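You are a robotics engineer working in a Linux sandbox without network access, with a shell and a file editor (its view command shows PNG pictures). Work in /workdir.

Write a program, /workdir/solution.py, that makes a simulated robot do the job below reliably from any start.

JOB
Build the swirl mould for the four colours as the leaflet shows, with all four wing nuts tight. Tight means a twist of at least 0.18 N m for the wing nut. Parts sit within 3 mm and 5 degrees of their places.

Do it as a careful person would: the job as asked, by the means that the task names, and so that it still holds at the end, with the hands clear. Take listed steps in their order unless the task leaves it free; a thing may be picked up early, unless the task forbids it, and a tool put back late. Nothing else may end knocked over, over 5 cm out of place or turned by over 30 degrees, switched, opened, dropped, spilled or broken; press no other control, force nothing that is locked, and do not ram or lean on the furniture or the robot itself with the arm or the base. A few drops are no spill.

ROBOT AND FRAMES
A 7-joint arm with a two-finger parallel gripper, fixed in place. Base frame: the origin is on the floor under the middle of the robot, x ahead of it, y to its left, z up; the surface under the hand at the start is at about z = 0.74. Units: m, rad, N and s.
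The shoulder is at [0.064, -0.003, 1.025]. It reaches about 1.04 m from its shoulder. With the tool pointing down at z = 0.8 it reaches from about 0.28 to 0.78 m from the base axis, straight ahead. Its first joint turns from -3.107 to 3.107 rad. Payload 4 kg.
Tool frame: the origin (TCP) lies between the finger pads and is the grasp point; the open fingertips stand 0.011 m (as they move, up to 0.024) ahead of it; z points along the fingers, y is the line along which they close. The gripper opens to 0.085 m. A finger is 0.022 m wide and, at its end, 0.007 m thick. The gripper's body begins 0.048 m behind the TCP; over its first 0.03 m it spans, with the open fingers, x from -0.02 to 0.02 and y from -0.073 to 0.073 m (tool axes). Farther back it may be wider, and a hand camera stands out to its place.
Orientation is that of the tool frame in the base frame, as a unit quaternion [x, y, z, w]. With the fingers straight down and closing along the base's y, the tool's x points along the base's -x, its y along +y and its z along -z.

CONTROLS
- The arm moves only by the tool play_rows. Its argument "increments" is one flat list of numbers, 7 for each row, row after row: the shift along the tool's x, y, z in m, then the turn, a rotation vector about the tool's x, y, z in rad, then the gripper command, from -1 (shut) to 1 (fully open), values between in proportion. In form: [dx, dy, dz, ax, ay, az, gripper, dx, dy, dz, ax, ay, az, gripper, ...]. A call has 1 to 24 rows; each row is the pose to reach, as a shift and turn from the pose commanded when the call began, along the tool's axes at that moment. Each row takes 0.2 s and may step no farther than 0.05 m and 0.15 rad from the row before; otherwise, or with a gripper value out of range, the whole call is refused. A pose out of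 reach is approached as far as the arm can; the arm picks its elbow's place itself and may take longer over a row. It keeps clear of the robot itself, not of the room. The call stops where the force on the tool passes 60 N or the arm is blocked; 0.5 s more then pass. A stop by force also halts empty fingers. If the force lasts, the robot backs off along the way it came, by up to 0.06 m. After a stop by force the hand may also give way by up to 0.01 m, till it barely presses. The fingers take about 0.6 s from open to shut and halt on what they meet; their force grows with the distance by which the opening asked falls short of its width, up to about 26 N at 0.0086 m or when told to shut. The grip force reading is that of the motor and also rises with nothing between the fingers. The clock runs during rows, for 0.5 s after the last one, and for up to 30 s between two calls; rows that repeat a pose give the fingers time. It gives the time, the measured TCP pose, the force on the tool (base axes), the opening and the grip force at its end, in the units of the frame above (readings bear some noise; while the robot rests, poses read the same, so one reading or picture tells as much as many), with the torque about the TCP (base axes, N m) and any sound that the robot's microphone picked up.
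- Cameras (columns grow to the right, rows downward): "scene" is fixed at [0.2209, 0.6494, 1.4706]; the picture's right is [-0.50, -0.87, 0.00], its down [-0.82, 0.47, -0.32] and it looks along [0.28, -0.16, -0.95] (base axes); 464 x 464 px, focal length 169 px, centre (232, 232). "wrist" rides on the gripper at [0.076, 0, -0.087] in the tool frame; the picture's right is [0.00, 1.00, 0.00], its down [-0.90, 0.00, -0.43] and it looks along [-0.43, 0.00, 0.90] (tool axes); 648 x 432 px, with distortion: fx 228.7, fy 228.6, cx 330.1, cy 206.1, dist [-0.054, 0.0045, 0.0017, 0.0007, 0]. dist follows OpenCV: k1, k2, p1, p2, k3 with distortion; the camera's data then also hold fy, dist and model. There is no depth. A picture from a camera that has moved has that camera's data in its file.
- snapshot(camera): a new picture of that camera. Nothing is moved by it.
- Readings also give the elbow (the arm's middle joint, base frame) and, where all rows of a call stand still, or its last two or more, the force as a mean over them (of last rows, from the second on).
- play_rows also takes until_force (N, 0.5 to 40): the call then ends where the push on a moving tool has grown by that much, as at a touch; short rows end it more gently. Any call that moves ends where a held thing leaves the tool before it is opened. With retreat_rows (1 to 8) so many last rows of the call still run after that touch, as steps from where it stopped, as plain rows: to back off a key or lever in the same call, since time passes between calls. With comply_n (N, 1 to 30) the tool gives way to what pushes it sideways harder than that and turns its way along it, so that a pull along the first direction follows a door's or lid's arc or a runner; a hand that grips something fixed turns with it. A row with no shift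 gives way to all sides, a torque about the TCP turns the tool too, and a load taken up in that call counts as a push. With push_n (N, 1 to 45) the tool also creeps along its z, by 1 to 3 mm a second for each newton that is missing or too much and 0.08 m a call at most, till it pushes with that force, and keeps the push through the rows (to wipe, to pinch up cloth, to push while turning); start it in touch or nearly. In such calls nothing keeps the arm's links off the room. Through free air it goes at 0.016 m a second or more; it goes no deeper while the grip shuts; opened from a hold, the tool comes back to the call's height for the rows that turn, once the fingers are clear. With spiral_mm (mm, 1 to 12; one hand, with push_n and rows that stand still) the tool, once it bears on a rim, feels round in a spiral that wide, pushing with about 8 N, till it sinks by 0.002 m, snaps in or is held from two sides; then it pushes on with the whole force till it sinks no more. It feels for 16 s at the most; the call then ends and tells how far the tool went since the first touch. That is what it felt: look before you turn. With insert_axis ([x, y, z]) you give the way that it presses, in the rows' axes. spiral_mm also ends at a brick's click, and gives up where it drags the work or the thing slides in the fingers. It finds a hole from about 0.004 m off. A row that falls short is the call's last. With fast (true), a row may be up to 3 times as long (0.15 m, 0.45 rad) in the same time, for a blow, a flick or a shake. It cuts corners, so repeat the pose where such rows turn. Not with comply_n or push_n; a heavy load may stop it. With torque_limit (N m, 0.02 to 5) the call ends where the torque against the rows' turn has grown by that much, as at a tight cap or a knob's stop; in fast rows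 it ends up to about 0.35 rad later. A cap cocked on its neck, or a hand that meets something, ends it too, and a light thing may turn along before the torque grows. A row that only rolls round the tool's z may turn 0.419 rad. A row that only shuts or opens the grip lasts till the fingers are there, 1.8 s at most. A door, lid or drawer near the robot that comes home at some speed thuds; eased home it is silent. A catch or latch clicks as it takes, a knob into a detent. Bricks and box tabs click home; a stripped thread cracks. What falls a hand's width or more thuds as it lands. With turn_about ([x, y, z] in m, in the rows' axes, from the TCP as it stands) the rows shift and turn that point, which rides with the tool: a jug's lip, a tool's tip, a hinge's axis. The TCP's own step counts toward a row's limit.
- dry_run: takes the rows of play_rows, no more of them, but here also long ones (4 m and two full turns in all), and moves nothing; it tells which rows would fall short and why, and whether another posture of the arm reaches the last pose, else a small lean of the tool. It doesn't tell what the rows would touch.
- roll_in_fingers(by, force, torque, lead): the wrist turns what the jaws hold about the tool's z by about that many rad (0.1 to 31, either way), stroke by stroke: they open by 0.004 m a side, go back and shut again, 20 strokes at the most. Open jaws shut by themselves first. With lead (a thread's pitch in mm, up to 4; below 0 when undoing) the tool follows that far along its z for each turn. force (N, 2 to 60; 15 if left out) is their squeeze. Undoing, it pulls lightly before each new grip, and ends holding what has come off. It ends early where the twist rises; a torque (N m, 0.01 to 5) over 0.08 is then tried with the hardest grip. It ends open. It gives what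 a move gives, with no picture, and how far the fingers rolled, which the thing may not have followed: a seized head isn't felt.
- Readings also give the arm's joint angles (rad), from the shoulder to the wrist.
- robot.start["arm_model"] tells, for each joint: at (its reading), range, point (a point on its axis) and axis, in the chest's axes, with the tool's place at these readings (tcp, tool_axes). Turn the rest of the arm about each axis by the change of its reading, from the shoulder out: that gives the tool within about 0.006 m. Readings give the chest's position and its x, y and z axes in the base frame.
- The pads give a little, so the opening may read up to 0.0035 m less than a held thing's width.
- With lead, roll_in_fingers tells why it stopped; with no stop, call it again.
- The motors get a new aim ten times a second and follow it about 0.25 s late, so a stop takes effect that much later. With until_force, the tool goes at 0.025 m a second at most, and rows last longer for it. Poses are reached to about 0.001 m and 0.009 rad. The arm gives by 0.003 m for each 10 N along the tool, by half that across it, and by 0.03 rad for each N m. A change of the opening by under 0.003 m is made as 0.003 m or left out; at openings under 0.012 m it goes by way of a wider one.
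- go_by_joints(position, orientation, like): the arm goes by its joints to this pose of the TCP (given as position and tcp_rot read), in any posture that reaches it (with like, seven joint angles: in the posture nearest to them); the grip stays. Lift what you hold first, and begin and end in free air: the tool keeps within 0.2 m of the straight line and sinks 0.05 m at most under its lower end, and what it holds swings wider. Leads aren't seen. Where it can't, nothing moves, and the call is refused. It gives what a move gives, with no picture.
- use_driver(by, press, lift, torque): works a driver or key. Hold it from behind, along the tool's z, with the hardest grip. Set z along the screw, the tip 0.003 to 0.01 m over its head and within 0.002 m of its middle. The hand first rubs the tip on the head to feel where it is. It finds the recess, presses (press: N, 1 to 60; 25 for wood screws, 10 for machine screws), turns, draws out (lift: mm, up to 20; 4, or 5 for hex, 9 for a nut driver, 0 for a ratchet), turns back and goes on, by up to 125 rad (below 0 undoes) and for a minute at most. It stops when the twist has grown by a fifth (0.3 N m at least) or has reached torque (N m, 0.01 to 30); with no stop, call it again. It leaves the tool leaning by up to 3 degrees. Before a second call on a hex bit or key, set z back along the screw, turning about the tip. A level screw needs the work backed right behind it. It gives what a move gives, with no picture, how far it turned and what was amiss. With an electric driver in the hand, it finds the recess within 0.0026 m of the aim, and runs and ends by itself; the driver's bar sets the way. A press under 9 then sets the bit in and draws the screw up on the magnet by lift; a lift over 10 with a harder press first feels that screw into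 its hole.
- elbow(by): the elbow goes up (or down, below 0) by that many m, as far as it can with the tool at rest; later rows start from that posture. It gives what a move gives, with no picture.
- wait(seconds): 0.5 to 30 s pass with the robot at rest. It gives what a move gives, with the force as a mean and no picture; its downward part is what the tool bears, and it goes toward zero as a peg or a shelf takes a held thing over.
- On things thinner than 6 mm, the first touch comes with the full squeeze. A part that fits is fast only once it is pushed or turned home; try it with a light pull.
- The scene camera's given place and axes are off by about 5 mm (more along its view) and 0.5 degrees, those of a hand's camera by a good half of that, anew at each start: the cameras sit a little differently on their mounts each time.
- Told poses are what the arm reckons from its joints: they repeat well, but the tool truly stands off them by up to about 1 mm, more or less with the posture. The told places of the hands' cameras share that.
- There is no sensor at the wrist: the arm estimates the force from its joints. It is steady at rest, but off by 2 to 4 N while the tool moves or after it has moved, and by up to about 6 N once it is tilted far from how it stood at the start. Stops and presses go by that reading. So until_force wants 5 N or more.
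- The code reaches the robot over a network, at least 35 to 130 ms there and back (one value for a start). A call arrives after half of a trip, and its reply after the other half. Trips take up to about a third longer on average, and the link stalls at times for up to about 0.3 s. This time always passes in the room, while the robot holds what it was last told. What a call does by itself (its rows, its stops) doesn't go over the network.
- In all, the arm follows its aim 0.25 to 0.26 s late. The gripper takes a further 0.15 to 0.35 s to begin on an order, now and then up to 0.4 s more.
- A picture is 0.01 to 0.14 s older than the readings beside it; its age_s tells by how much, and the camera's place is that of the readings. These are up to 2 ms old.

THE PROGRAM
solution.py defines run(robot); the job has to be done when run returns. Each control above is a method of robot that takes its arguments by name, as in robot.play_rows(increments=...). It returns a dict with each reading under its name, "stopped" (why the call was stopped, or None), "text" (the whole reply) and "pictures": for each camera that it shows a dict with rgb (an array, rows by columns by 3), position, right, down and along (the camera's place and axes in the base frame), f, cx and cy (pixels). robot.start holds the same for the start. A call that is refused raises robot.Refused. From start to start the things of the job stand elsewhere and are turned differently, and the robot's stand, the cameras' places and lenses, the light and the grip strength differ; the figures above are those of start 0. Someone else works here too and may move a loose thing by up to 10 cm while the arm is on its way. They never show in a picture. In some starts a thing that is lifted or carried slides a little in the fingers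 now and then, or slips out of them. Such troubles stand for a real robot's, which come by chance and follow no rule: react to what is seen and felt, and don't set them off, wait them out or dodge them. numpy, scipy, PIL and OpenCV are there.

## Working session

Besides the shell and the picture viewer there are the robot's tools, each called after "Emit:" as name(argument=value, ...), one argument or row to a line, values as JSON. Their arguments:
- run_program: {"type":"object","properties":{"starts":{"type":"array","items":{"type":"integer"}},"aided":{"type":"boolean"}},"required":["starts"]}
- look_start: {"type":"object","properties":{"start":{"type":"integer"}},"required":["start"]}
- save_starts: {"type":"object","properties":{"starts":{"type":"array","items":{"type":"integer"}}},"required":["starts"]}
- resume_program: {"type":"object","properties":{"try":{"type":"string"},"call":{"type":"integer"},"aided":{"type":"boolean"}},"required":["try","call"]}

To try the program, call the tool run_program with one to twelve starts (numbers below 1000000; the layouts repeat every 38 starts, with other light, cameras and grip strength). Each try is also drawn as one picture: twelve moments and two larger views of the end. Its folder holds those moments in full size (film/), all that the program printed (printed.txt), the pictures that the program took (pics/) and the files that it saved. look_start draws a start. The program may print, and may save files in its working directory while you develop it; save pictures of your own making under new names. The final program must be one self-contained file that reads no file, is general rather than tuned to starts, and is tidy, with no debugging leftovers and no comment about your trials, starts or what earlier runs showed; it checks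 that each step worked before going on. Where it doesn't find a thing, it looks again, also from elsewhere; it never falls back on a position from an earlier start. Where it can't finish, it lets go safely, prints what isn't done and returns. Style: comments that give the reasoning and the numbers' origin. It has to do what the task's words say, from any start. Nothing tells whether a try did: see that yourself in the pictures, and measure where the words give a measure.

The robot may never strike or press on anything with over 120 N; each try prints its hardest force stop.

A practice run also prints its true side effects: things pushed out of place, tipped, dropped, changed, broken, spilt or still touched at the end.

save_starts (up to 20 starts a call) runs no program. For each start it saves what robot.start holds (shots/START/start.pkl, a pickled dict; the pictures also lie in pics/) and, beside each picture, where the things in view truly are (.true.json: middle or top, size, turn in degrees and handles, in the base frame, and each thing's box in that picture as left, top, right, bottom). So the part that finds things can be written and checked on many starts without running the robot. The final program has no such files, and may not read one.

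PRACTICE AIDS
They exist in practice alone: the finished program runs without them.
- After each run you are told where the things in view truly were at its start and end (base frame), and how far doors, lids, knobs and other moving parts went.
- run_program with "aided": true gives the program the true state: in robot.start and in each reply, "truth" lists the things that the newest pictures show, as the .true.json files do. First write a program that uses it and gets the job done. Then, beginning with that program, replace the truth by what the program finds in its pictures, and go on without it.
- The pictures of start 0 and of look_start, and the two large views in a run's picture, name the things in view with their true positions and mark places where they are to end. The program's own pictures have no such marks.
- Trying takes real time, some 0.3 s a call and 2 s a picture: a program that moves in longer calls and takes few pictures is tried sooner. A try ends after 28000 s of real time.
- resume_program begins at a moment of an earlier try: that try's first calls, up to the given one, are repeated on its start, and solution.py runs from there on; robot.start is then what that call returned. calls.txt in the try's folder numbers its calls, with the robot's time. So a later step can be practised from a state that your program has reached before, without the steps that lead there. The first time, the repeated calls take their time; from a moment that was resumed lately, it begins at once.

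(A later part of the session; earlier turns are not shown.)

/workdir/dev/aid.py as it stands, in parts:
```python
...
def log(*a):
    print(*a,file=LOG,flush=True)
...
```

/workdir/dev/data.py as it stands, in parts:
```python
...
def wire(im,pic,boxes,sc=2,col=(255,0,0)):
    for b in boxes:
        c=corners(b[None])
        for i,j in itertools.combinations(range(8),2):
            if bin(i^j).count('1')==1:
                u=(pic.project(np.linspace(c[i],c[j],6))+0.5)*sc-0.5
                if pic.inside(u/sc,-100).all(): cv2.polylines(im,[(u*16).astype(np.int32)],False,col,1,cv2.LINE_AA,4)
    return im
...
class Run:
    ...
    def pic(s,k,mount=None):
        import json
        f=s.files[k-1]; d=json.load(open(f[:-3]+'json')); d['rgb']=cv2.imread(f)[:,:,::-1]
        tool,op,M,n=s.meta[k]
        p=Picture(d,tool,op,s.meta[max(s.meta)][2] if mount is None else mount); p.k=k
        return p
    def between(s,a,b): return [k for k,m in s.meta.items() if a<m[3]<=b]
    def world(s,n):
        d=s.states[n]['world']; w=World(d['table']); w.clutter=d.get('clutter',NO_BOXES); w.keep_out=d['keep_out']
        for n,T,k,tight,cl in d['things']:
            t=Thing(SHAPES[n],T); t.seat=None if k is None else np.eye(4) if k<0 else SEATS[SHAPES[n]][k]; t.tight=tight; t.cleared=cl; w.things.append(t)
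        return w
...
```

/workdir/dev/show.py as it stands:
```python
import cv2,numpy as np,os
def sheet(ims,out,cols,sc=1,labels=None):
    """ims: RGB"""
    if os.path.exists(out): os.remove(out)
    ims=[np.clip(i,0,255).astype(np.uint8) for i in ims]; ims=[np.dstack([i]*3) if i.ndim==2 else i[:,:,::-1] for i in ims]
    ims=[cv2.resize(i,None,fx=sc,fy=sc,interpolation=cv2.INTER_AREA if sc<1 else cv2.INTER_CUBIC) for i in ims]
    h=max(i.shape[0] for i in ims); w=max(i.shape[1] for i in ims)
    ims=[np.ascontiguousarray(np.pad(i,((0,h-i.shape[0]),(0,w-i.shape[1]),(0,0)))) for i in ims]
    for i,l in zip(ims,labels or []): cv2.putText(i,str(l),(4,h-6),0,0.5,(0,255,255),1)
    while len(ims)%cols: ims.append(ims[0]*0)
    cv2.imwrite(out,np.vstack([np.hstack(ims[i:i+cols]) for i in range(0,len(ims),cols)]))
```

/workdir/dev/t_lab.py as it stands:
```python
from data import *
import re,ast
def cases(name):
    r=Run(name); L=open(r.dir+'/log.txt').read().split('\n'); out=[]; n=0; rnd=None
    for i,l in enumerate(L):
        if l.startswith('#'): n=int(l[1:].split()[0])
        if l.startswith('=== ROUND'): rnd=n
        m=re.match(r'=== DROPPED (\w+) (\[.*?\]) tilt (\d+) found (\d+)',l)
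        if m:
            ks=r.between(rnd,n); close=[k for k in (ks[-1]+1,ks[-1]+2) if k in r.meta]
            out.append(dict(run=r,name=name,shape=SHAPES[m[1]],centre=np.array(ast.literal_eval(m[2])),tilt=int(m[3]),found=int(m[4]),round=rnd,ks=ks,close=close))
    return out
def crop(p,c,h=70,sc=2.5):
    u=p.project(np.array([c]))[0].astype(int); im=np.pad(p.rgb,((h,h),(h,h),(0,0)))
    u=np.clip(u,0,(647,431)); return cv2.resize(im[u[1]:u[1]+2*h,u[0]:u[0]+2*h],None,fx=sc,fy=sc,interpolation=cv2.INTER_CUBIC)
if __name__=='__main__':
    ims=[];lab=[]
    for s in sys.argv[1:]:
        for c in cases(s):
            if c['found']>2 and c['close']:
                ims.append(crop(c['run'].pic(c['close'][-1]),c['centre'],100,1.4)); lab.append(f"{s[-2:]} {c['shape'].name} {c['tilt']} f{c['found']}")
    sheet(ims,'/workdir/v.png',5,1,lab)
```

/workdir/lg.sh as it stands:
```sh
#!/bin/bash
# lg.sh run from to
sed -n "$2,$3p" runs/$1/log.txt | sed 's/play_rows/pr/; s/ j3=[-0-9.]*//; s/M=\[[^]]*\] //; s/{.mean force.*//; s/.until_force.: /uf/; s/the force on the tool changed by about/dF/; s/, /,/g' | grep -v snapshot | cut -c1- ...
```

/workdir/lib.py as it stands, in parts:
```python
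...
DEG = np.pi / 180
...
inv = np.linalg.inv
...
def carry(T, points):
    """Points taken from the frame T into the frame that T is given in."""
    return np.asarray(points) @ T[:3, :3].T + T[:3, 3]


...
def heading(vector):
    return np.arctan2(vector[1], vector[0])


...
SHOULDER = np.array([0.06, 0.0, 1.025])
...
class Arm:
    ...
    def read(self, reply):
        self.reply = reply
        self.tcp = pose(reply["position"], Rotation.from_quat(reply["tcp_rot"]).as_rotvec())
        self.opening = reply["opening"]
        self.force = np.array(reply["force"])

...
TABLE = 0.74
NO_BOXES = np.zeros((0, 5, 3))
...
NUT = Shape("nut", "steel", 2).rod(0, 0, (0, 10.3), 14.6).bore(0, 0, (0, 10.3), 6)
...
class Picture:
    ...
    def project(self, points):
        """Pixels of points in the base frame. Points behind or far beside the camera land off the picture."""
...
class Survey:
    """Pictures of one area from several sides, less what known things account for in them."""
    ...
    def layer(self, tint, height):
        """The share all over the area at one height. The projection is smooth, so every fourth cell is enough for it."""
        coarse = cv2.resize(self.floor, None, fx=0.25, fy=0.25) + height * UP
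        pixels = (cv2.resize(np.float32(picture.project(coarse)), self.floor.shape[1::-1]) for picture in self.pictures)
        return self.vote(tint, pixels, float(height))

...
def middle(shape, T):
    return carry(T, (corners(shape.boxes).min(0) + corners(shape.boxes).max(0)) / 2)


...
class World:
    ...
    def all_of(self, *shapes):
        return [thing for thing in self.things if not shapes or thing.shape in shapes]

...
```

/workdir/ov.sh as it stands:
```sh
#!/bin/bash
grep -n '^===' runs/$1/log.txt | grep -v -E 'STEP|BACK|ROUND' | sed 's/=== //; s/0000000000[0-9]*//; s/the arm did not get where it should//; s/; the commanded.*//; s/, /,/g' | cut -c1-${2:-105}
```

Emit:
run_program(
  starts=[58,59,61,62],
  aided=true,
)

```text
start 58: the program ran to its end; ended at 800 s after 462 calls; force stops 0; side effects: none; picture: runs/026_start58/film.png
truly, at the start (base frame, m): mould base middle [0.474, 0.36, 0.796], turned 137.0 degrees; brass pin middle [0.132, 0.381, 0.798], turned -53.0 degrees; brass pin middle [0.181, 0.417, 0.798], turned -53.0 degrees; long mould wall middle [0.186, 0.723, 0.775], turned 25.0 degrees; long mould wall middle [0.153, 0.538, 0.783], turned -133.0 degrees; slotted mould end middle [0.129, 0.453, 0.783], turned 37.0 degrees; slotted mould end middle [0.249, 0.542, 0.783], turned 37.0 degrees; divider middle [0.646, 0.065, 0.796], turned 47.0 degrees; divider middle [0.674, 0.039, 0.796], turned -133.0 degrees; divider middle [0.702, 0.013, 0.796], turned 47.0 degrees; spacer comb middle [0.308, 0.283, 0.754], turned -90.0 degrees; clamp bar middle [0.605, 0.199, 0.76], turned -43.0 degrees; clamp bar middle [0.652, 0.155, 0.76], turned -43.0 degrees; wing nut middle [0.546, -0.073, 0.747], turned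 158.0 degrees; wing nut middle [0.404, 0.152, 0.747], turned 76.0 degrees; mould wall board middle [0.168, 0.526, 0.756], turned -53.0 degrees
truly, at the end (base frame, m): mould base middle [0.473, 0.36, 0.796], turned 137.0 degrees; long mould wall middle [0.437, 0.322, 0.795], turned -43.0 degrees; long mould wall middle [0.509, 0.399, 0.795], turned 137.0 degrees; slotted mould end middle [0.392, 0.435, 0.795], turned -133.0 degrees; slotted mould end middle [0.552, 0.284, 0.795], turned 47.0 degrees; divider middle [0.478, 0.414, 0.832], turned -150.0 degrees; divider middle [0.707, -0.211, 0.741], turned 166.0 degrees; divider middle [0.702, 0.013, 0.796], turned 47.0 degrees; spacer comb middle [0.308, 0.283, 0.754], turned -90.0 degrees; clamp bar middle [-0.114, 0.596, 0.744], turned 60.0 degrees; clamp bar middle [0.652, 0.155, 0.76], turned -43.0 degrees; wing nut middle [0.546, -0.073, 0.747], turned 158.0 degrees; wing nut middle [0.404, 0.152, 0.747], turned 76.0 degrees; divider board middle [0.626, 0.083, 0.753], turned -43.0 degrees
Setback: the divider does not go in.
Setback: the arm did not get where it should (stopped in row 10: the held thing left the tool; the commanded pose is now the measured one).
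Setback: the divider does not go in.
Setback: the divider does not go in.
Setback: the divider had to be put down.
Not done: 3 divider(s) to put in, 1 comb(s) to put in, 2 bar(s) to put in, 4 nut(s) to put in.

start 59: the program ran to its end; ended at 925 s after 457 calls; force stops 0; side effects: none; picture: runs/026_start59/film.png
truly, at the start (base frame, m): mould base middle [0.419, 0.373, 0.796], turned -49.0 degrees; brass pin middle [0.162, 0.394, 0.798], turned -44.0 degrees; brass pin middle [0.203, 0.437, 0.798], turned -44.0 degrees; long mould wall middle [0.102, 0.698, 0.775], turned 50.0 degrees; long mould wall middle [0.167, 0.552, 0.783], turned 40.0 degrees; slotted mould end middle [0.146, 0.464, 0.783], turned 46.0 degrees; slotted mould end middle [0.25, 0.572, 0.783], turned 46.0 degrees; divider middle [0.607, 0.095, 0.796], turned 45.0 degrees; divider middle [0.634, 0.068, 0.796], turned -135.0 degrees; divider middle [0.66, 0.041, 0.796], turned 45.0 degrees; spacer comb middle [0.29, 0.527, 0.762], turned 46.0 degrees; clamp bar middle [0.57, 0.23, 0.76], turned -45.0 degrees; clamp bar middle [0.616, 0.184, 0.76], turned -45.0 degrees; wing nut middle [0.289, 0.307, 0.747], turned 53.0 degrees; wing nut middle [0.38, 0.189, 0.747], turned 30.0 degrees; wing nut middle [0.776, 0.069, 0.747], turned 154.0 degrees
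truly, at the end (base frame, m): mould base middle [0.419, 0.373, 0.796], turned -49.0 degrees; long mould wall middle [0.379, 0.339, 0.795], turned -49.0 degrees; long mould wall middle [0.458, 0.407, 0.795], turned 131.0 degrees; slotted mould end middle [0.347, 0.457, 0.795], turned -139.0 degrees; slotted mould end middle [0.491, 0.29, 0.795], turned 41.0 degrees; divider middle [0.402, 0.361, 0.808], turned -49.0 degrees; divider middle [0.434, 0.388, 0.808], turned -49.0 degrees; divider middle [0.419, 0.374, 0.808], turned 131.0 degrees; spacer comb middle [-0.066, 0.545, 0.754], turned 120.0 degrees; clamp bar middle [0.676, -0.079, 0.744], turned -90.0 degrees; clamp bar middle [0.616, 0.184, 0.76], turned -45.0 degrees; wing nut middle [0.289, 0.307, 0.747], turned 53.0 degrees; wing nut middle [0.776, 0.069, 0.747], turned 154.0 degrees; mould wall board middle [0.173, 0.542, 0.756], turned -44.0 degrees
Setback: the arm did not get where it should (stopped in row 1: the held thing left the tool; the commanded pose is now the measured one).
Setback: there is no room for a closer look.
Setback: there is no room for a closer look.
Setback: there is no room for a closer look.
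Setback: there is no room for a closer look.
Setback: there is no room for a closer look.
Not done: 1 comb(s) to put in, 2 bar(s) to put in, 4 nut(s) to put in.

start 61: the program ran to its end; ended at 1591 s after 793 calls; force stops 0; side effects: none; picture: runs/026_start61/film.png
truly, at the start (base frame, m): mould base middle [0.563, 0.328, 0.796], turned -46.0 degrees; brass pin middle [0.263, 0.327, 0.798], turned -49.0 degrees; brass pin middle [0.309, 0.366, 0.798], turned -49.0 degrees; long mould wall middle [0.225, 0.546, 0.783], turned 41.0 degrees; long mould wall middle [0.268, 0.497, 0.783], turned 41.0 degrees; slotted mould end middle [0.254, 0.398, 0.783], turned 41.0 degrees; slotted mould end middle [0.367, 0.497, 0.783], turned 41.0 degrees; divider middle [0.734, 0.021, 0.796], turned 42.0 degrees; divider middle [0.76, -0.008, 0.796], turned -138.0 degrees; divider middle [0.785, -0.036, 0.796], turned 42.0 degrees; spacer comb middle [0.42, 0.249, 0.754], turned -123.0 degrees; clamp bar middle [0.706, 0.158, 0.76], turned -48.0 degrees; clamp bar middle [0.749, 0.11, 0.76], turned -48.0 degrees; wing nut middle [0.33, 0.244, 0.747], turned -89.0 degrees; wing nut middle [0.682, 0.038, 0.755], turned -7.0 degrees; wing nut middle [0.531, 0.129, 0.747], turned 141.0 degrees
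truly, at the end (base frame, m): mould base middle [0.561, 0.326, 0.796], turned -47.0 degrees; long mould wall middle [0.598, 0.362, 0.795], turned 133.0 degrees; long mould wall middle [0.524, 0.291, 0.795], turned -47.0 degrees; slotted mould end middle [0.637, 0.246, 0.795], turned 44.0 degrees; divider middle [0.547, 0.312, 0.808], turned 133.0 degrees; divider middle [0.561, 0.327, 0.808], turned -47.0 degrees; divider middle [0.577, 0.34, 0.808], turned 133.0 degrees; spacer comb middle [0.561, 0.327, 0.828], turned -137.0 degrees; clamp bar middle [0.475, 0.418, 0.834], turned -47.0 degrees; clamp bar middle [0.647, 0.235, 0.834], turned -47.0 degrees; wing nut middle [0.512, 0.454, 0.848], turned 37.0 degrees; mould wall board middle [0.288, 0.474, 0.756], turned -49.0 degrees
Setback: the arm did not get where it should (it fell short).
Setback: no nut is found that can be taken.
Setback: no nut is found that can be taken.
Setback: no nut is found that can be taken.
Setback: no nut is found that can be taken.
Setback: no nut is found that can be taken.
Not done: 1 nut(s) to put in.

start 62: the program ran to its end; ended at 1877 s after 938 calls; force stops 0; side effects: none; picture: runs/026_start62/film.png
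truly, at the start (base frame, m): mould base middle [0.53, -0.049, 0.796], turned -91.0 degrees; brass pin middle [0.352, 0.173, 0.798], turned -81.0 degrees; brass pin middle [0.411, 0.183, 0.798], turned -81.0 degrees; long mould wall middle [0.42, 0.399, 0.783], turned 10.0 degrees; long mould wall middle [0.457, 0.31, 0.783], turned -161.0 degrees; slotted mould end middle [0.382, 0.238, 0.783], turned 9.0 degrees; slotted mould end middle [0.53, 0.263, 0.783], turned 9.0 degrees; divider middle [0.446, -0.362, 0.796], turned 0.0 degrees; divider middle [0.446, -0.4, 0.796], turned -180.0 degrees; divider middle [0.446, -0.438, 0.796], turned 0.0 degrees; spacer comb middle [0.371, 0.032, 0.754], turned -174.0 degrees; clamp bar middle [0.516, -0.24, 0.76], turned -90.0 degrees; clamp bar middle [0.516, -0.305, 0.76], turned -90.0 degrees; wing nut middle [0.327, 0.088, 0.747], turned 92.0 degrees; wing nut middle [0.292, -0.119, 0.747], turned 167.0 degrees; wing nut middle [0.409, -0.257, 0.755], turned 170.0 degrees
truly, at the end (base frame, m): mould base middle [0.529, -0.049, 0.796], turned -91.0 degrees; long mould wall middle [0.582, -0.05, 0.795], turned 89.0 degrees; long mould wall middle [0.478, -0.049, 0.795], turned -91.0 degrees; slotted mould end middle [0.532, 0.061, 0.795], turned 179.0 degrees; divider middle [0.552, -0.05, 0.808], turned 89.0 degrees; divider middle [0.531, -0.049, 0.808], turned -91.0 degrees; divider middle [0.51, -0.049, 0.808], turned 89.0 degrees; spacer comb middle [0.53, -0.049, 0.828], turned 179.0 degrees; clamp bar middle [0.532, 0.076, 0.834], turned -91.0 degrees; clamp bar middle [0.528, -0.174, 0.834], turned -91.0 degrees; wing nut middle [0.292, -0.119, 0.747], turned 167.0 degrees; divider board middle [0.446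, -0.335, 0.753], turned -90.0 degrees; face cloth middle [0.74, -0.539, 0.747], its own corners [[0.729, -0.59, 0.748], [0.896, -0.677, 0.764], [0.654, -0.515, 0.748], [0.617, -0.38, 0.743]], 61% lying open
Setback: the bar slipped out of the fingers.
Setback: the fingers missed the bar.
Setback: the nut is not where it was.
Setback: the arm did not get where it should (stopped in row 4: the held thing left the tool; the commanded pose is now the measured one).
Setback: no nut is found that can be taken.
Setback: no nut is found that can be taken.
Setback: no nut is found that can be taken.
Setback: no nut is found that can be taken.
Setback: no nut is found that can be taken.
Not done: 1 nut(s) to put in.
```

```bash
cd /workdir; ./ov.sh 026_start58 | tail -32; echo; ./ov.sh 026_start59 | tail -14
```

```text
35:STOCK complete
44:holds bar 266 err=[-0.1,0.5,0.0] tilt 0/180 yaw -43.0/-133.1
45:take bar lean 20 20 w 0.03 open 0.052 0.052 cost 2.04
53:set_down [-114.5,594.9,740.0] [0.0,0.0,150.0]
73:holds wall 34 err=[-0.2,0.2,0.0] tilt 0/180 yaw -133.0/47.1
74:take wall lean 0 0 w 0.02 open 0.042 0.042 cost 0.0
120:holds wall 17 err=[-0.4,0.7,0.0] tilt 0/180 yaw 25.0/-154.5
121:take wall lean 20 20 w 0.02 open 0.042 0.042 cost 0.32
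167:holds pin 120 err=[1.7,-1.2,0.0] tilt 0/180 yaw -53.0/145.8
168:take pin lean 0 0 w 0.01 open 0.032 0.032 cost 0.0
219:holds pin 120 err=[0.8,-0.7,0.0] tilt 0/0 yaw -53.0/70.2
220:take pin lean 0 0 w 0.01 open 0.032 0.032 cost 0.0
273:holds end 41 err=[-0.2,0.4,0.0] tilt 0/0 yaw 37.0/36.5
274:take end lean 0 0 w 0.012 open 0.034 0.034 cost 0.0
327:holds end 42 err=[-0.8,-0.4,0.0] tilt 0/0 yaw 37.0/36.6
328:take end lean 0 0 w 0.012 open 0.034 0.034 cost 0.07
384:holds divider 67 err=[0.6,0.4,0.0] tilt 0/0 yaw 47.0/46.9
385:take divider lean 0 0 w 0.038 open 0.06 0.06 cost 0.0
491:TROUBLE the divider does not go in
518:TROUBLE  (stopped in row 10: the held thing left the tool
551:STOCK divider:2
562:into seat divider 0
571:holds divider 89 err=[-0.3,-0.4,0.0] tilt 0/0 yaw -133.0/-133.2
572:take divider lean 0 0 w 0.038 open 0.06 0.06 cost 0.07
677:TROUBLE the divider does not go in
712:STOCK divider:2
801:TROUBLE the divider does not go in
836:STOCK complete
845:TROUBLE the divider had to be put down

478:take divider lean 0 0 w 0.038 open 0.06 0.06 cost 0.0
531:holds divider 86 err=[-0.9,-0.4,0.0] tilt 0/0 yaw -135.0/-135.0
532:take divider lean 0 0 w 0.038 open 0.06 0.06 cost 0.0
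585:holds divider 82 err=[1.1,0.7,0.0] tilt 0/0 yaw 45.0/45.0
586:take divider lean 0 0 w 0.038 open 0.06 0.06 cost 0.0
641:TROUBLE there is no room for a closer look
676:STOCK complete
678:TROUBLE there is no room for a closer look
709:STOCK complete
711:TROUBLE there is no room for a closer look
745:STOCK complete
747:TROUBLE there is no room for a closer look
779:STOCK complete
781:TROUBLE there is no room for a closer look
```

```bash
cd /workdir; ./ov.sh 026_start61 | tail -42; echo; ./ov.sh 026_start62 | tail -60
```

```text
325:take end lean 0 0 w 0.012 open 0.034 0.034 cost 0.0
377:holds end 47 err=[1.0,0.4,0.0] tilt 0/180 yaw 41.0/-139.0
378:take end lean 10 10 w 0.012 open 0.034 0.034 cost 0.33
434:holds divider 88 err=[-0.7,-0.6,0.0] tilt 0/0 yaw -138.0/-138.6
435:take divider lean 0 0 w 0.038 open 0.06 0.06 cost 0.0
487:holds divider 59 err=[0.8,-0.9,0.0] tilt 0/0 yaw 42.0/41.4
488:take divider lean 10 10 w 0.038 open 0.06 0.06 cost 0.22
539:holds divider 68 err=[0.3,-0.8,0.0] tilt 0/0 yaw 42.0/41.3
540:take divider lean 20 20 w 0.038 open 0.06 0.06 cost 0.76
593:holds comb 48 err=[0.4,-0.6,0.0] tilt 0/0 yaw -123.0/56.9
594:take comb lean 0 0 w 0.022 open 0.044 0.044 cost 0.0
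646:holds bar 290 err=[0.3,-0.5,0.0] tilt 0/0 yaw -48.0/-138.5
647:take bar lean 0 0 w 0.03 open 0.052 0.052 cost 0.0
696:holds bar 310 err=[0.1,-1.0,0.0] tilt 0/0 yaw -48.0/-138.5
697:take bar lean 0 0 w 0.03 open 0.052 0.052 cost 0.21
746:holds nut 210 err=[0.8,-0.6,0.3] tilt 90/90 yaw -89.0/-89.4
747:take nut lean 0 90 w 0.0346 open 0.0566 0.0566 cost 3.22
792:nut s=0.70 n=154 [0.1,-0.1,5.5] [0.3,-0.0,116.0]
806:nut s=0.88 n=121 [0.1,0.2,5.4] [0.3,-0.4,120.5]
876:nut s=0.71 n=129 [0.3,-0.1,1.3] [0.2,0.1,83.4]
884:holds nut 190 err=[0.6,-1.7,0.3] tilt 90/90 yaw 141.0/-39.4
885:take nut lean 10 80 w 0.0346 open 0.0566 0.0566 cost 3.98
943:nut s=0.80 n=140 [-0.1,0.3,6.0] [-0.1,-0.2,118.7]
956:nut s=0.77 n=121 [-0.5,0.1,5.7] [0.3,-0.2,119.1]
1026:nut s=0.69 n=131 [-0.6,0.2,-1.1] [-0.1,-0.0,79.9]
1034:holds nut 54 err=[1.2,-0.0,0.3] tilt 90/90 yaw -7.0/-6.6
1035:take nut lean 1 10 w 0.0103 open 0.0323 0.0323 cost 1.2
1043:set_down [234.0,521.2,755.3] [0.0,-127.3,127.3]
1060:holds nut 126 err=[1.1,1.6,0.3] tilt 90/92 yaw 2.0/1.8
1061:take nut lean 12 80 w 0.0346 open 0.0566 0.0566 cost 3.85
1105:nut s=0.79 n=146 [-0.2,0.4,5.1] [0.1,0.3,121.1]
1119:nut s=0.75 n=121 [0.3,-0.0,6.0] [0.2,-0.0,119.4]
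1189:nut s=0.73 n=142 [-0.2,-0.6,2.0] [-0.1,0.4,86.8]
1191:TROUBLE no nut is found that can be taken
1225:STOCK nut:3
1227:TROUBLE no nut is found that can be taken
1259:STOCK nut:3
1261:TROUBLE no nut is found that can be taken
1294:STOCK nut:3
1296:TROUBLE no nut is found that can be taken
1328:STOCK nut:3
1330:TROUBLE no nut is found that can be taken

205:holds pin 120 err=[1.2,-1.9,0.0] tilt 0/180 yaw -81.0/-107.0
206:take pin lean 0 0 w 0.01 open 0.032 0.032 cost 0.0
256:holds pin 120 err=[1.0,-2.0,0.0] tilt 0/180 yaw -81.0/120.6
257:take pin lean 0 0 w 0.01 open 0.032 0.032 cost 0.0
310:holds end 41 err=[0.8,-0.9,0.0] tilt 0/0 yaw 9.0/9.3
311:take end lean 0 0 w 0.012 open 0.034 0.034 cost 0.0
364:holds end 50 err=[0.5,-0.0,0.0] tilt 0/180 yaw 9.0/-170.8
365:take end lean 10 10 w 0.012 open 0.034 0.034 cost 0.32
422:holds divider 71 err=[0.0,-1.1,0.0] tilt 0/0 yaw 0.0/-0.0
423:take divider lean 0 0 w 0.038 open 0.06 0.06 cost 0.0
502:holds divider 68 err=[0.3,-1.2,0.0] tilt 0/0 yaw 0.0/0.0
503:take divider lean 0 0 w 0.038 open 0.06 0.06 cost 0.0
556:holds divider 85 err=[-1.0,-1.1,0.0] tilt 0/0 yaw 180.0/180.0
557:take divider lean 0 0 w 0.038 open 0.06 0.06 cost 0.0
610:holds comb 12 err=[0.2,-0.5,0.0] tilt 0/0 yaw -174.0/6.4
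611:take comb lean 0 0 w 0.022 open 0.044 0.044 cost 0.52
663:holds bar 266 err=[0.0,-1.3,0.0] tilt 0/180 yaw -90.0/-0.0
664:take bar lean 0 0 w 0.03 open 0.052 0.052 cost 0.0
715:holds bar 80 err=[1.2,-0.4,0.0] tilt 0/0 yaw 0.0/90.3
716:take bar lean 0 0 w 0.03 open 0.052 0.052 cost 0.0
727:TROUBLE the fingers missed the bar
763:STOCK nut:3
771:holds bar 80 err=[0.8,-0.1,0.0] tilt 0/180 yaw 1.0/-89.5
772:take bar lean 0 0 w 0.03 open 0.052 0.052 cost 0.24
825:holds nut 224 err=[-0.1,-1.0,0.0] tilt 0/0 yaw -95.0/-94.7
826:take nut lean 0 0 w 0.0346 open 0.0486 0.0566 cost 0.84
872:nut s=0.75 n=151 [0.7,0.2,6.3] [-0.0,-0.0,0.6]
885:nut s=0.61 n=121 [-0.1,0.4,3.7] [0.3,0.2,1.5]
955:nut s=0.80 n=139 [0.8,-0.3,1.8] [-0.1,-0.1,139.9]
963:holds nut 138 err=[-0.9,0.1,0.3] tilt 90/90 yaw 92.0/91.9
964:take nut lean 10 80 w 0.0346 open 0.0566 0.0566 cost 2.97
1020:nut s=0.69 n=153 [-0.2,-0.2,5.6] [-0.1,-0.0,59.1]
1034:nut s=0.67 n=121 [-0.3,0.0,6.1] [0.2,0.0,60.1]
1104:nut s=0.67 n=132 [-0.0,0.2,0.5] [0.2,0.1,23.0]
1112:holds nut 110 err=[-0.5,-1.6,0.3] tilt 90/90 yaw 170.0/-10.0
1113:take nut lean 1 10 w 0.0208 open 0.0428 0.0428 cost 1.11
1122:set_down [461.7,346.0,755.3] [52.4,90.7,90.7]
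1139:holds nut 162 err=[1.8,1.1,1.1] tilt 117/106 yaw 118.0/109.8
1140:take nut lean 16 90 w 0.0346 open 0.0566 0.0566 cost 4.03
1144:TROUBLE the nut is not where it was
1178:STOCK nut:3
1186:holds nut 86 err=[1.0,-0.5,0.7] tilt 117/116 yaw 118.0/117.9
1187:take nut lean 16 10 w 0.0346 open 0.0566 0.0566 cost 1.24
1198:set_down [359.6,451.5,747.3] [-41.8,100.8,-100.8]
1200:TROUBLE  (stopped in row 4: the held thing left the tool
1236:STOCK nut:3
1244:holds nut 118 err=[-0.2,-0.9,0.3] tilt 90/97 yaw 120.0/119.9
1245:take nut lean 17 80 w 0.0346 open 0.0566 0.0566 cost 4.37
1295:nut s=0.76 n=144 [-0.2,-0.2,5.8] [-0.1,-0.3,80.8]
1308:nut s=0.71 n=121 [-0.5,-0.2,5.9] [-0.1,0.3,80.5]
1378:nut s=0.62 n=132 [-0.1,0.0,1.2] [-0.0,0.1,34.0]
1380:TROUBLE no nut is found that can be taken
1415:STOCK nut:3
1417:TROUBLE no nut is found that can be taken
1448:STOCK nut:3
1450:TROUBLE no nut is found that can be taken
1484:STOCK nut:3
1486:TROUBLE no nut is found that can be taken
1518:STOCK nut:3
1520:TROUBLE no nut is found that can be taken
```

```bash
cd /workdir; ./ov.sh 026_start61 | head -4;  ./ov.sh 026_start62 | head -12; ./ov.sh 026_start59 | head -16; ./lg.sh 026_start58 385 440 150
```

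```text
40:STOCK nut:3
44:TROUBLE  (it fell short)
76:STOCK nut:3
86:holds wall 39 err=[0.9,-0.4,0.0] tilt 0/0 yaw 41.0/41.1
35:STOCK nut:3
44:holds bar 168 err=[0.2,-1.1,0.0] tilt 0/0 yaw -90.0/-180.0
45:take bar lean 0 0 w 0.03 open 0.052 0.052 cost 0.0
53:set_down [315.5,475.7,740.0] [-0.0,-0.0,-90.0]
62:TROUBLE the bar slipped out of the fingers
96:STOCK nut:3
106:holds wall 45 err=[0.9,-0.4,0.0] tilt 0/0 yaw 10.0/10.1
107:take wall lean 0 0 w 0.02 open 0.042 0.042 cost 0.0
160:holds wall 39 err=[0.6,-0.9,0.0] tilt 0/180 yaw -161.0/18.9
161:take wall lean 0 0 w 0.02 open 0.042 0.042 cost 0.0
205:holds pin 120 err=[1.2,-1.9,0.0] tilt 0/180 yaw -81.0/-107.0
206:take pin lean 0 0 w 0.01 open 0.032 0.032 cost 0.0
34:STOCK complete
42:holds comb 38 err=[-0.3,0.3,0.0] tilt 0/0 yaw 46.0/46.2
43:take comb lean 10 19 w 0.022 open 0.03 0.044 cost 0.95
51:set_down [-66.1,544.4,743.0] [-14.5,8.4,-59.6]
69:holds bar 254 err=[0.2,0.7,0.0] tilt 0/180 yaw -45.0/-134.9
70:take bar lean 0 0 w 0.03 open 0.052 0.052 cost 0.0
78:set_down [675.0,-78.8,740.0] [0.0,0.0,180.0]
98:holds wall 28 err=[0.2,0.2,0.0] tilt 0/180 yaw 40.0/-140.2
99:take wall lean 0 0 w 0.02 open 0.042 0.042 cost 0.0
144:holds wall 18 err=[-0.4,-0.3,0.0] tilt 0/180 yaw 50.0/-129.8
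145:take wall lean 10 10 w 0.02 open 0.042 0.042 cost 0.19
190:holds pin 120 err=[-1.5,0.1,0.0] tilt 0/0 yaw -44.0/-30.8
191:take pin lean 0 0 w 0.01 open 0.032 0.032 cost 0.0
240:holds pin 116 err=[0.2,0.3,0.0] tilt 0/0 yaw -44.0/49.8
241:take pin lean 0 0 w 0.01 open 0.032 0.032 cost 0.0
293:holds end 38 err=[0.3,0.2,0.0] tilt 0/0 yaw 46.0/46.1
=== take divider lean 0 0 w 0.038 open 0.06 0.06 cost 0.0
#206 pr 24  t=377.0 p=[0.6867,0.1085,0.9046] F=[0.9,-0.3,-0.6] op=0.0605 ff=0.1  
#207 pr 1  t=377.7 p=[0.6867,0.1084,0.9049] F=[0.9,-0.2,-0.6] op=0.0605 ff=0.1  
   fit divider p68 n=154 s=0.82 d=[-0.1,0.5,-0.1] [0.1,-0.0,-0.1]
#209 pr 1  t=378.7 p=[0.6865,0.1078,0.8799] F=[-0.1,0.6,-3.0] op=0.0605 ff=0.1  
#210 pr 6 {uf7} t=380.7 p=[0.6862,0.1079,0.8442] F=[0.2,2.3,2.0] op=0.0605 ff=0.0  
#211 pr 5  t=382.9 p=[0.6862,0.1081,0.8444] F=[0.1,1.3,3.0] op=0.0382 ff=37.9  
#212 pr 4  t=384.2 p=[0.6861,0.1081,0.8801] F=[0.4,2.9,-2.5] op=0.0382 ff=38.2  
#213 pr 21  t=389.0 p=[0.4458,0.4162,0.9485] F=[0.2,0.4,-1.0] op=0.0382 ff=37.3  
   fit divider p69 n=149 s=0.46 d=[-0.9,-2.0,0.1] [-0.8,0.5,0.5]
   fit divider p69 n=149 s=0.79 d=[-0.6,0.4,-6.3] [0.1,0.3,0.4]
   fit mould p69 n=591 s=0.76 d=[-0.8,-0.5,0.7] [-0.0,0.0,-0.0]
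   fit mould p69 n=591 s=0.77 d=[-0.8,-0.5,0.7] [-0.0,0.0,-0.0]
   fit end p69 n=84 s=0.74 d=[-0.0,-0.0,-0.0] [-0.0,-0.0,0.0]
   fit end p69 n=78 s=0.82 d=[-0.6,0.2,-0.0] [-0.0,-0.0,-0.1]
#215 pr 1  t=389.9 p=[0.4467,0.4175,0.9398] F=[1.7,1.1,0.1] op=0.0382 ff=37.6  
   fit divider p70 n=155 s=0.76 d=[-0.1,0.0,-0.1] [-0.0,0.0,0.0]
   fit divider p70 n=155 s=0.77 d=[-0.2,0.1,-0.3] [-0.0,0.1,-0.0]
   fit mould p70 n=594 s=0.81 d=[0.5,0.3,-0.1] [-0.0,-0.0,0.1]
   fit mould p70 n=594 s=0.81 d=[0.5,0.3,-0.1] [-0.0,0.0,0.1]
   fit end p70 n=80 s=0.71 d=[0.0,0.1,-0.0] [-0.0,-0.0,-0.0]
   fit end p70 n=66 s=0.85 d=[-0.6,0.2,-0.0] [-0.0,-0.0,-0.1]
#217 pr 1  t=390.8 p=[0.4458,0.4175,0.9395] F=[1.3,1.0,0.1] op=0.0382 ff=37.8  
#218 pr 3 {uf7} t=392.1 p=[0.4466,0.4176,0.9313] F=[0.7,0.4,2.5] op=0.0382 ff=38.1 stopped in row 3: the force on the tool changed by as much as was a
#219 pr 1  t=392.9 p=[0.4457,0.4172,0.9398] F=[2.1,2.4,-1.4] op=0.0382 ff=37.6  
   fit divider p71 n=155 s=0.77 d=[0.2,0.3,-0.3] [0.1,-0.2,0.0]
   fit divider p71 n=155 s=0.79 d=[0.2,0.3,-0.4] [0.1,-0.2,0.1]
   fit mould p71 n=583 s=0.80 d=[-0.0,0.2,-0.4] [-0.0,0.0,-0.0]
   fit mould p71 n=583 s=0.81 d=[-0.0,0.2,-0.4] [-0.0,-0.0,-0.0]
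   fit end p71 n=81 s=0.67 d=[0.1,0.2,-0.0] [-0.0,-0.0,-0.0]
   fit end p71 n=69 s=0.80 d=[-0.6,0.2,-0.0] [-0.0,-0.0,-0.1]
#221 pr 1  t=393.8 p=[0.446,0.4172,0.9397] F=[2.0,2.3,-1.3] op=0.0382 ff=38.0  
#222 pr 3 {uf7} t=395.2 p=[0.4462,0.4177,0.9303] F=[1.6,3.0,-2.5] op=0.0382 ff=37.7 stopped in row 3: the force on the tool changed by as much as was 
#223 pr 1  t=396.0 p=[0.4461,0.4175,0.9403] F=[1.6,1.8,-1.8] op=0.0382 ff=37.8  
   fit divider p72 n=155 s=0.81 d=[0.5,1.0,-0.5] [0.7,-0.3,0.1]
   fit divider p72 n=155 s=0.81 d=[0.5,1.1,-0.6] [0.7,-0.3,0.1]
   fit mould p72 n=598 s=0.79 d=[0.3,-0.3,0.0] [-0.0,0.0,0.0]
   fit mould p72 n=598 s=0.79 d=[0.3,-0.3,0.0] [-0.0,0.0,0.0]
   fit end p72 n=84 s=0.75 d=[-0.4,0.1,0.0] [-0.0,-0.0,0.1]
   fit end p72 n=70 s=0.86 d=[-0.6,0.2,-0.0] [-0.0,-0.0,-0.1]
#225 pr 1  t=396.9 p=[0.4452,0.4174,0.9409] F=[1.3,1.8,-2.5] op=0.0382 ff=37.6  
   fit divider p73 n=155 s=0.77 d=[0.5,1.0,-0.5] [0.6,-0.4,0.1]
   fit divider p73 n=155 s=0.77 d=[0.5,1.1,-0.6] [0.6,-0.4,0.1]
   fit mould p73 n=596 s=0.80 d=[-0.5,-0.2,0.2] [-0.0,0.0,-0.0]
   fit mould p73 n=596 s=0.80 d=[-0.5,-0.2,0.2] [-0.0,0.0,-0.0]
   fit end p73 n=80 s=0.75 d=[-0.5,0.1,0.0] [-0.0,-0.0,-0.0]
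   fit end p73 n=68 s=0.82 d=[-0.5,0.1,-0.0] [-0.0,-0.0,-0.1]
#227 pr 3 {uf7} t=398.2 p=[0.4451,0.4176,0.9248] F=[0.3,0.3,-0.6] op=0.0382 ff=38.2  
   fit divider p74 n=152 s=0.80 d=[0.5,1.1,-0.5] [0.6,-0.4,0.1]
```

View /workdir/runs/026_start61/film.png

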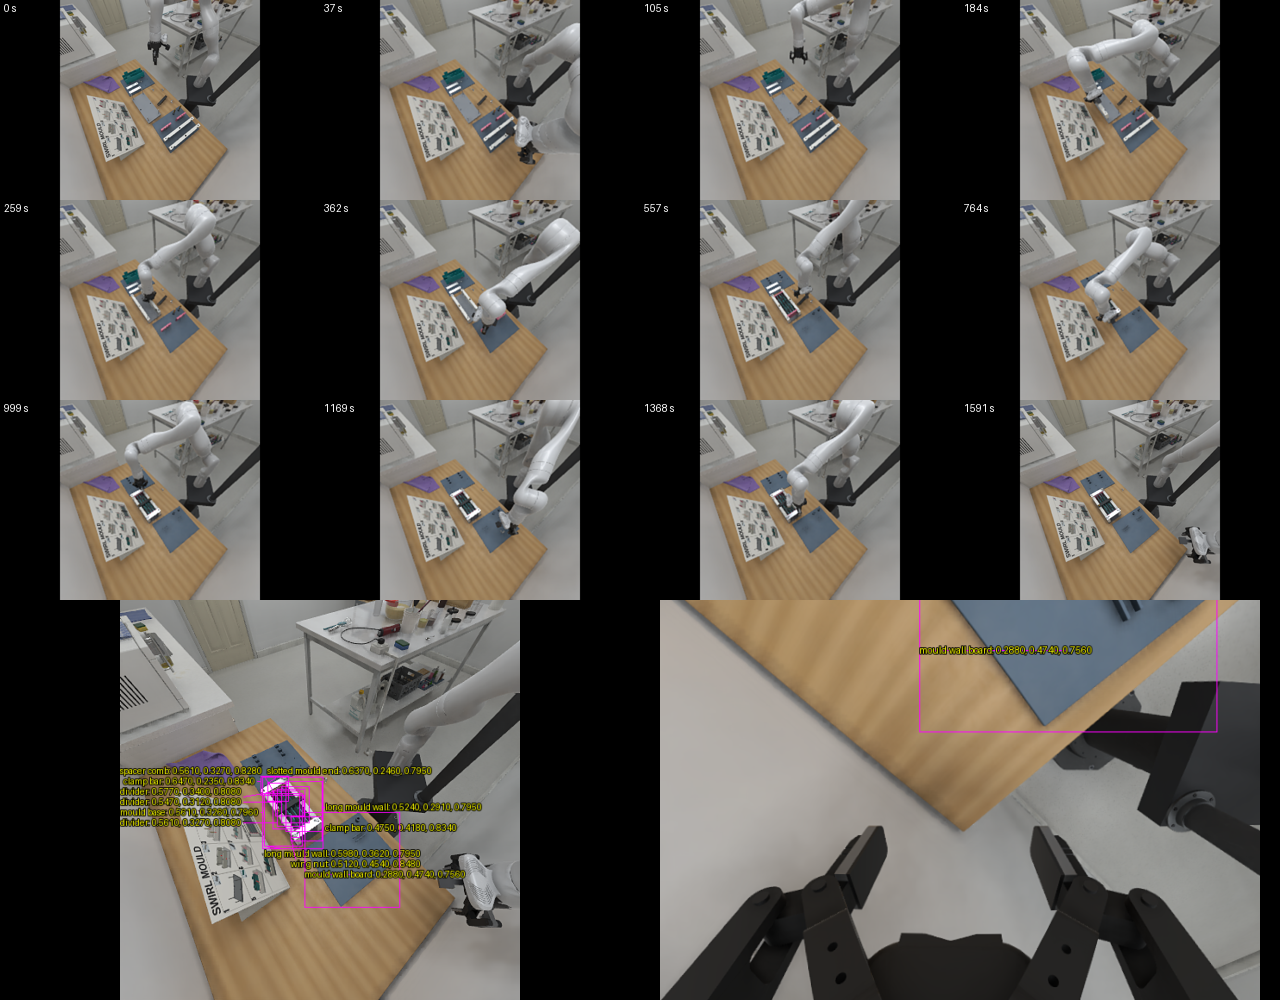

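```bash
cd /workdir/dev; cat t_hunt.py t_find.py; cat > t_stock.py <<'EOF'
# take_stock again on a run's round: t_stock.py run index
from data import *
import time
def round_of(name,i):
    r=Run(name); calls=sorted(r.states); rounds=[n for n in calls if r.states[n]['tag']=='round']
    f=open(r.dir+'/log.txt').read().split('\n'); marks=[]
    n=0
    for l in f:
        if l.startswith('#'): n=int(l[1:].split()[0])
        if l.startswith('=== ROUND'): a=n
        if l.startswith('=== STOCK'): marks.append((a,n))
    a,b=marks[i]; ks=r.between(a,b)[-12:]; st=r.states[min(c for c in calls if c>=b)]
    pics=[r.pic(k) for k in ks]; w=r.world(min(c for c in calls if c>=b))
    truth={(t['name'],tuple(t['centre'])):t for k in ks for t in r.truth[k]}
    return r,pics,w,st,list(truth.values())
if __name__=='__main__':
    r,pics,w,st,truth=round_of(sys.argv[1],int(sys.argv[2]))
    for t in truth:
        if t['name']=='wing nut': print(t['centre'],t['tilt'],t['yaw'],carry(inv(w.table),t['centre']),[np.round(middle(x.shape,x.pose),3) for x in w.all_of(NUT) if np.linalg.norm(middle(x.shape,x.pose)-t['centre'])<0.01])
EOF
export OMP_NUM_THREADS=1; python t_stock.py 026_start61 0; python t_stock.py 026_start62 0
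```

```text
from t_lab import *
import time
def setup(c):
    r=c['run']; w=r.world(c['round']); pics=[r.pic(k) for k in c['ks']]
    truth={}
    for k in c['ks']:
        for t in r.truth[k]:
            if t['name'] in KIND: truth[(t['name'],tuple(np.round(np.array(t['centre'])/0.004)))]=t
    tr=[]
    for t in truth.values():
        if not any(t['name']==u['name'] and np.linalg.norm(np.subtract(t['centre'],u['centre']))<0.004 for u in tr): tr.append(t)
    return r,w,pics,tr,r.states[c['round']]['wood']
def centre(t):
    P=carry(t.pose,t.shape.edges[:,0]); return middle(t.shape,t.pose)
def report(w,tr):
    o=[]
    for s in SEATS:
        T=[t for t in tr if KIND[t['name']] is s]; F=w.all_of(s)
        used=set()
        for t in T:
            d=[np.linalg.norm(centre(f)-t['centre'])/MM for f in F]
            if not d or min(d)>25: o.append(f"MISS {s.name}@{t['tilt']}"); continue
            i=int(np.argmin(d)); used.add(i); tilt=np.degrees(np.arccos(np.clip(F[i].pose[2,2],-1,1))); dt=abs(tilt-t['tilt'])
            if s in(WALL,END,PIN,BAR): dt=min(dt,abs(180-tilt-t['tilt']))
            if d[i]>4 or dt>(20 if s is NUT else 4): o.append(f"off {s.name} {d[i]:.0f}mm {tilt:.0f}/{t['tilt']}")
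        o+=[f'FALSE {s.name}' for i in range(len(F)) if i not in used]
    return ', '.join(o)
def one(a):
    c=cases(a[0])[a[1]]; r,w,pics,tr,wood=setup(c); t0=time.time()
    w.things=[t for t in w.things if t.seat is None or t.shape is BASE]
    take_stock(w,pics,wood,None)
    return f"{a[0][-2:]}.{a[1]} {c['shape'].name} {time.time()-t0:.0f}s: {report(w,tr)}"
if __name__=='__main__':
    from multiprocessing import Pool
    L=[(f'025_start{a.split(".")[0]}',int(a.split('.')[1])) for a in sys.argv[1:]]
    with Pool(2) as p:
        for o in p.imap(one,L): print(o,flush=True)
from data import *
import time
SETS=[0,1,2,3,4,5,6,7,8,9,10,11,12,13,14,17,18,19,22,28,31,33,34,35]
def err(shape,P,th):
    best=(9,0)
    for x in th:
        if x[0] is shape:
            opts=[x[1]@S for S in SAME.get(shape,[np.eye(4),turn_z(np.pi)] if shape is BASE else [np.eye(4)])]
            if shape is NUT and abs(x[1][2,2])<0.7: opts+=[T@half_turn('x',10.4) for T in opts]
            best=min(best,(np.linalg.norm((middle(shape,P)-middle(shape,x[1]))[:2 if 'board' in shape.name else 3]),min(gap(P,T)[1] for T in opts)))
    return best
def report(w,th):
    out=[]
    for shape,kind in KINDS.items():
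        got=w.all_of(shape); o=''
        if len(got)<kind.count: o+=f' MISSING{kind.count-len(got)}'
        for t in got:
            e,a=err(shape,t.pose,th)
            if e<5 and(e>(0.01 if shape is LEAFLET else 0.004) or a>(15 if shape in(NUT,PIN) else 2)*DEG): o+=f' ({e*1000:.0f},{a/DEG:.0f})'
        if o: out.append(shape.name+o)
    return '  '.join(out)
def one(i):
    pics,th,M,d=load(i); pics=pics[:9]; t0=time.time()
    wood=wood_colour(pics); w=World(find_table(pics,wood))
    b=[x[1] for x in th if x[0] is BASE][0]; M2=calibrate(pics,M,b)
    for p in pics: p.set_mount(M2)
    take_stock(w,pics,wood); pickle.dump((w.table,w.cloth,[(t.shape.name,t.pose) for t in w.things]),open(f'/workdir/data/w{i}.pkl','wb'))
    return f'{i} '+report(w,th)+f' cloth {len(w.cloth)} {time.time()-t0:.0f}s'
if __name__=='__main__':
    from multiprocessing import Pool
    with Pool(2) as p:
        for o in p.imap(one,[int(a) for a in sys.argv[1:]] or SETS): print(o,flush=True)
[0.682, 0.038, 0.755] 90 -7.0 [-0.275 -0.282  0.015] [array([0.682, 0.038, 0.755])]
[0.531, 0.129, 0.747] 90 141.0 [-0.319 -0.111  0.007] [array([0.531, 0.127, 0.747])]
[0.432, 0.115, 0.747] 90 124.0 [-0.399 -0.051  0.007] []
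[0.33, 0.244, 0.747] 90 -89.0 [-0.381  0.112  0.007] [array([0.331, 0.243, 0.747])]
[0.327, 0.088, 0.747] 90 92.0 [-0.357  0.106  0.007] [array([0.326, 0.088, 0.747])]
[0.292, -0.119, 0.747] 90 167.0 [-0.397 -0.1    0.007] []
[0.396, -0.305, 0.758] 0 -95.0 [-0.297 -0.289  0.018] [array([ 0.396, -0.306,  0.758])]
[0.409, -0.257, 0.755] 90 170.0 [-0.283 -0.241  0.015] [array([ 0.409, -0.259,  0.755])]
```

```bash
cd /workdir/dev; cat > tmp2.py <<'EOF'
from t_stock import *
ims=[]
for name,c in (('026_start61',(0.432,0.115,0.747)),('026_start62',(0.292,-0.119,0.747))):
    r,pics,w,st,truth=round_of(name,0)
    print(w.table[:3,3],heading(w.table[:3,0])/DEG)
    L=sorted(pics,key=lambda p:np.linalg.norm(p.project(np.array(c))-p.centre))[:3]
    for p in L:
        im=wire(cv2.resize(p.rgb,None,fx=1,fy=1).astype(np.uint8),p,NO_BOXES,1)
        rim=carry(w.table,np.c_[np.full(60,-0.4),np.linspace(-0.66,0.66,60),np.zeros(60)])
        for u in p.project(rim): cv2.circle(im,(int(u[0]),int(u[1])),1,(255,0,0),-1)
        u=p.project(np.array(c)).astype(int); im=np.pad(im,((100,100),(100,100),(0,0)))
        ims.append(im[u[1]:u[1]+200,u[0]:u[0]+200])
sheet(ims,'/workdir/v.png',3,2)
EOF
OMP_NUM_THREADS=1 python tmp2.py
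```

```text
[0.68  0.432 0.74 ] 44.671457380988926
[ 0.686 -0.01   0.74 ] 1.2770622568073249
```

View /workdir/v.png

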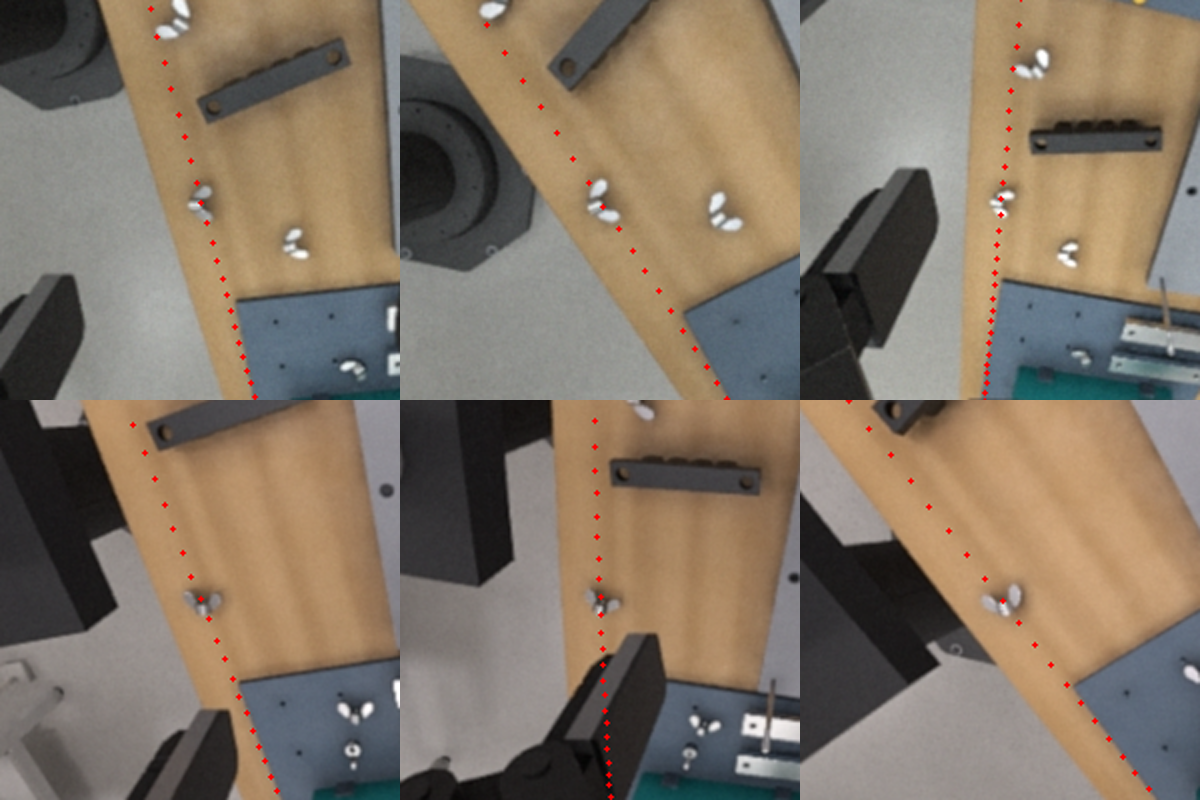

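```bash
cd /workdir/dev; cat > t_tab.py <<'EOF'
from t_stock import *
import glob
def extent(pics,wood,T):
    s=Survey(pics,wood,T,(0.6,0.9),0.003); L=s.layer('wood',TABLE)
    xs=np.arange(-0.6,0.6,0.003); ys=np.arange(-0.9,0.9,0.003); o=[]
    def cross(p,v):
        m=p>0.6; return (v[m].min()*1000,v[m].max()*1000) if m.any() else (0,0)
    for a,b in ((-0.6,-0.3),(0.3,0.6)): o+=cross(np.percentile(L[:,(ys>a)&(ys<b)],80,axis=1),xs)
    o+=cross(np.percentile(L[(xs>-0.35)&(xs<0.1)],80,axis=0),ys)
    return np.round(o),L
if __name__=='__main__':
  ims=[]
  for name in sys.argv[1:]:
    r,pics,w,st,truth=round_of(name,0)
    e,L=extent(pics,st['wood'],w.table); print(name,e,np.round(w.table[:2,3],3),round(heading(w.table[:3,0])/DEG,1),carry(inv(w.table),SHOULDER)[:2]); ims.append(L*255)
  sheet(ims,'/workdir/v.png',4,0.5)
EOF
ls ../runs | tr '\n' ' '; OMP_NUM_THREADS=1 python t_tab.py 026_start58 026_start59 026_start61 026_start62 025_start1 025_start3 025_start5 025_start8
```

```text
003_start1 004_start10 005_start0 006_start0 007_start0 008_start1 008_start11 009_start11 010_start0 010_start1 010_start10 010_start11 010_start2 010_start3 010_start4 010_start5 010_start6 010_start7 010_start8 010_start9 011_start11 012_start12 012_start13 012_start14 012_start17 012_start18 012_start19 012_start22 012_start28 012_start31 012_start33 012_start34 012_start35 013_start0 014_start0 015_start0 016_start0 017_start0 018_start0 019_start0 020_start0 021_start0 022_start38 022_start39 022_start40 022_start48 023_start41 023_start49 023_start52 023_start55 024_start41 024_start49 024_start52 024_start55 025_start1 025_start3 025_start5 025_start8 026_start58 026_start59 026_start61 026_start62 026_start58 [-423.  369. -405.  390. -672.  666.] [0.556 0.45 ] 46.3 [-0.668  0.047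]
026_start59 [-408.  387. -402.  390. -669.  669.] [0.519 0.477] 45.4 [-0.662 -0.008]
026_start61 [-435.  357. -438.  354. -675.  660.] [0.68  0.432] 44.7 [-0.744  0.129]
026_start62 [-450.  348. -426.  372. -690.  651.] [ 0.686 -0.01 ] 1.3 [-0.626  0.024]
025_start1 [-399.  396. -399.  390. -666.  666.] [0.551 0.577] 44.9 [-0.755 -0.062]
025_start3 [-402.  390. -402.  390. -738.  594.] [0.536 0.525] 44.9 [-0.708 -0.035]
025_start5 [-402.  393. -405.  396. -714.  621.] [0.85  0.066] -0.0 [-0.79  -0.067]
025_start8 [-399.  396. -402.  390. -669.  666.] [0.552 0.579] 44.8 [-0.757 -0.065]
```

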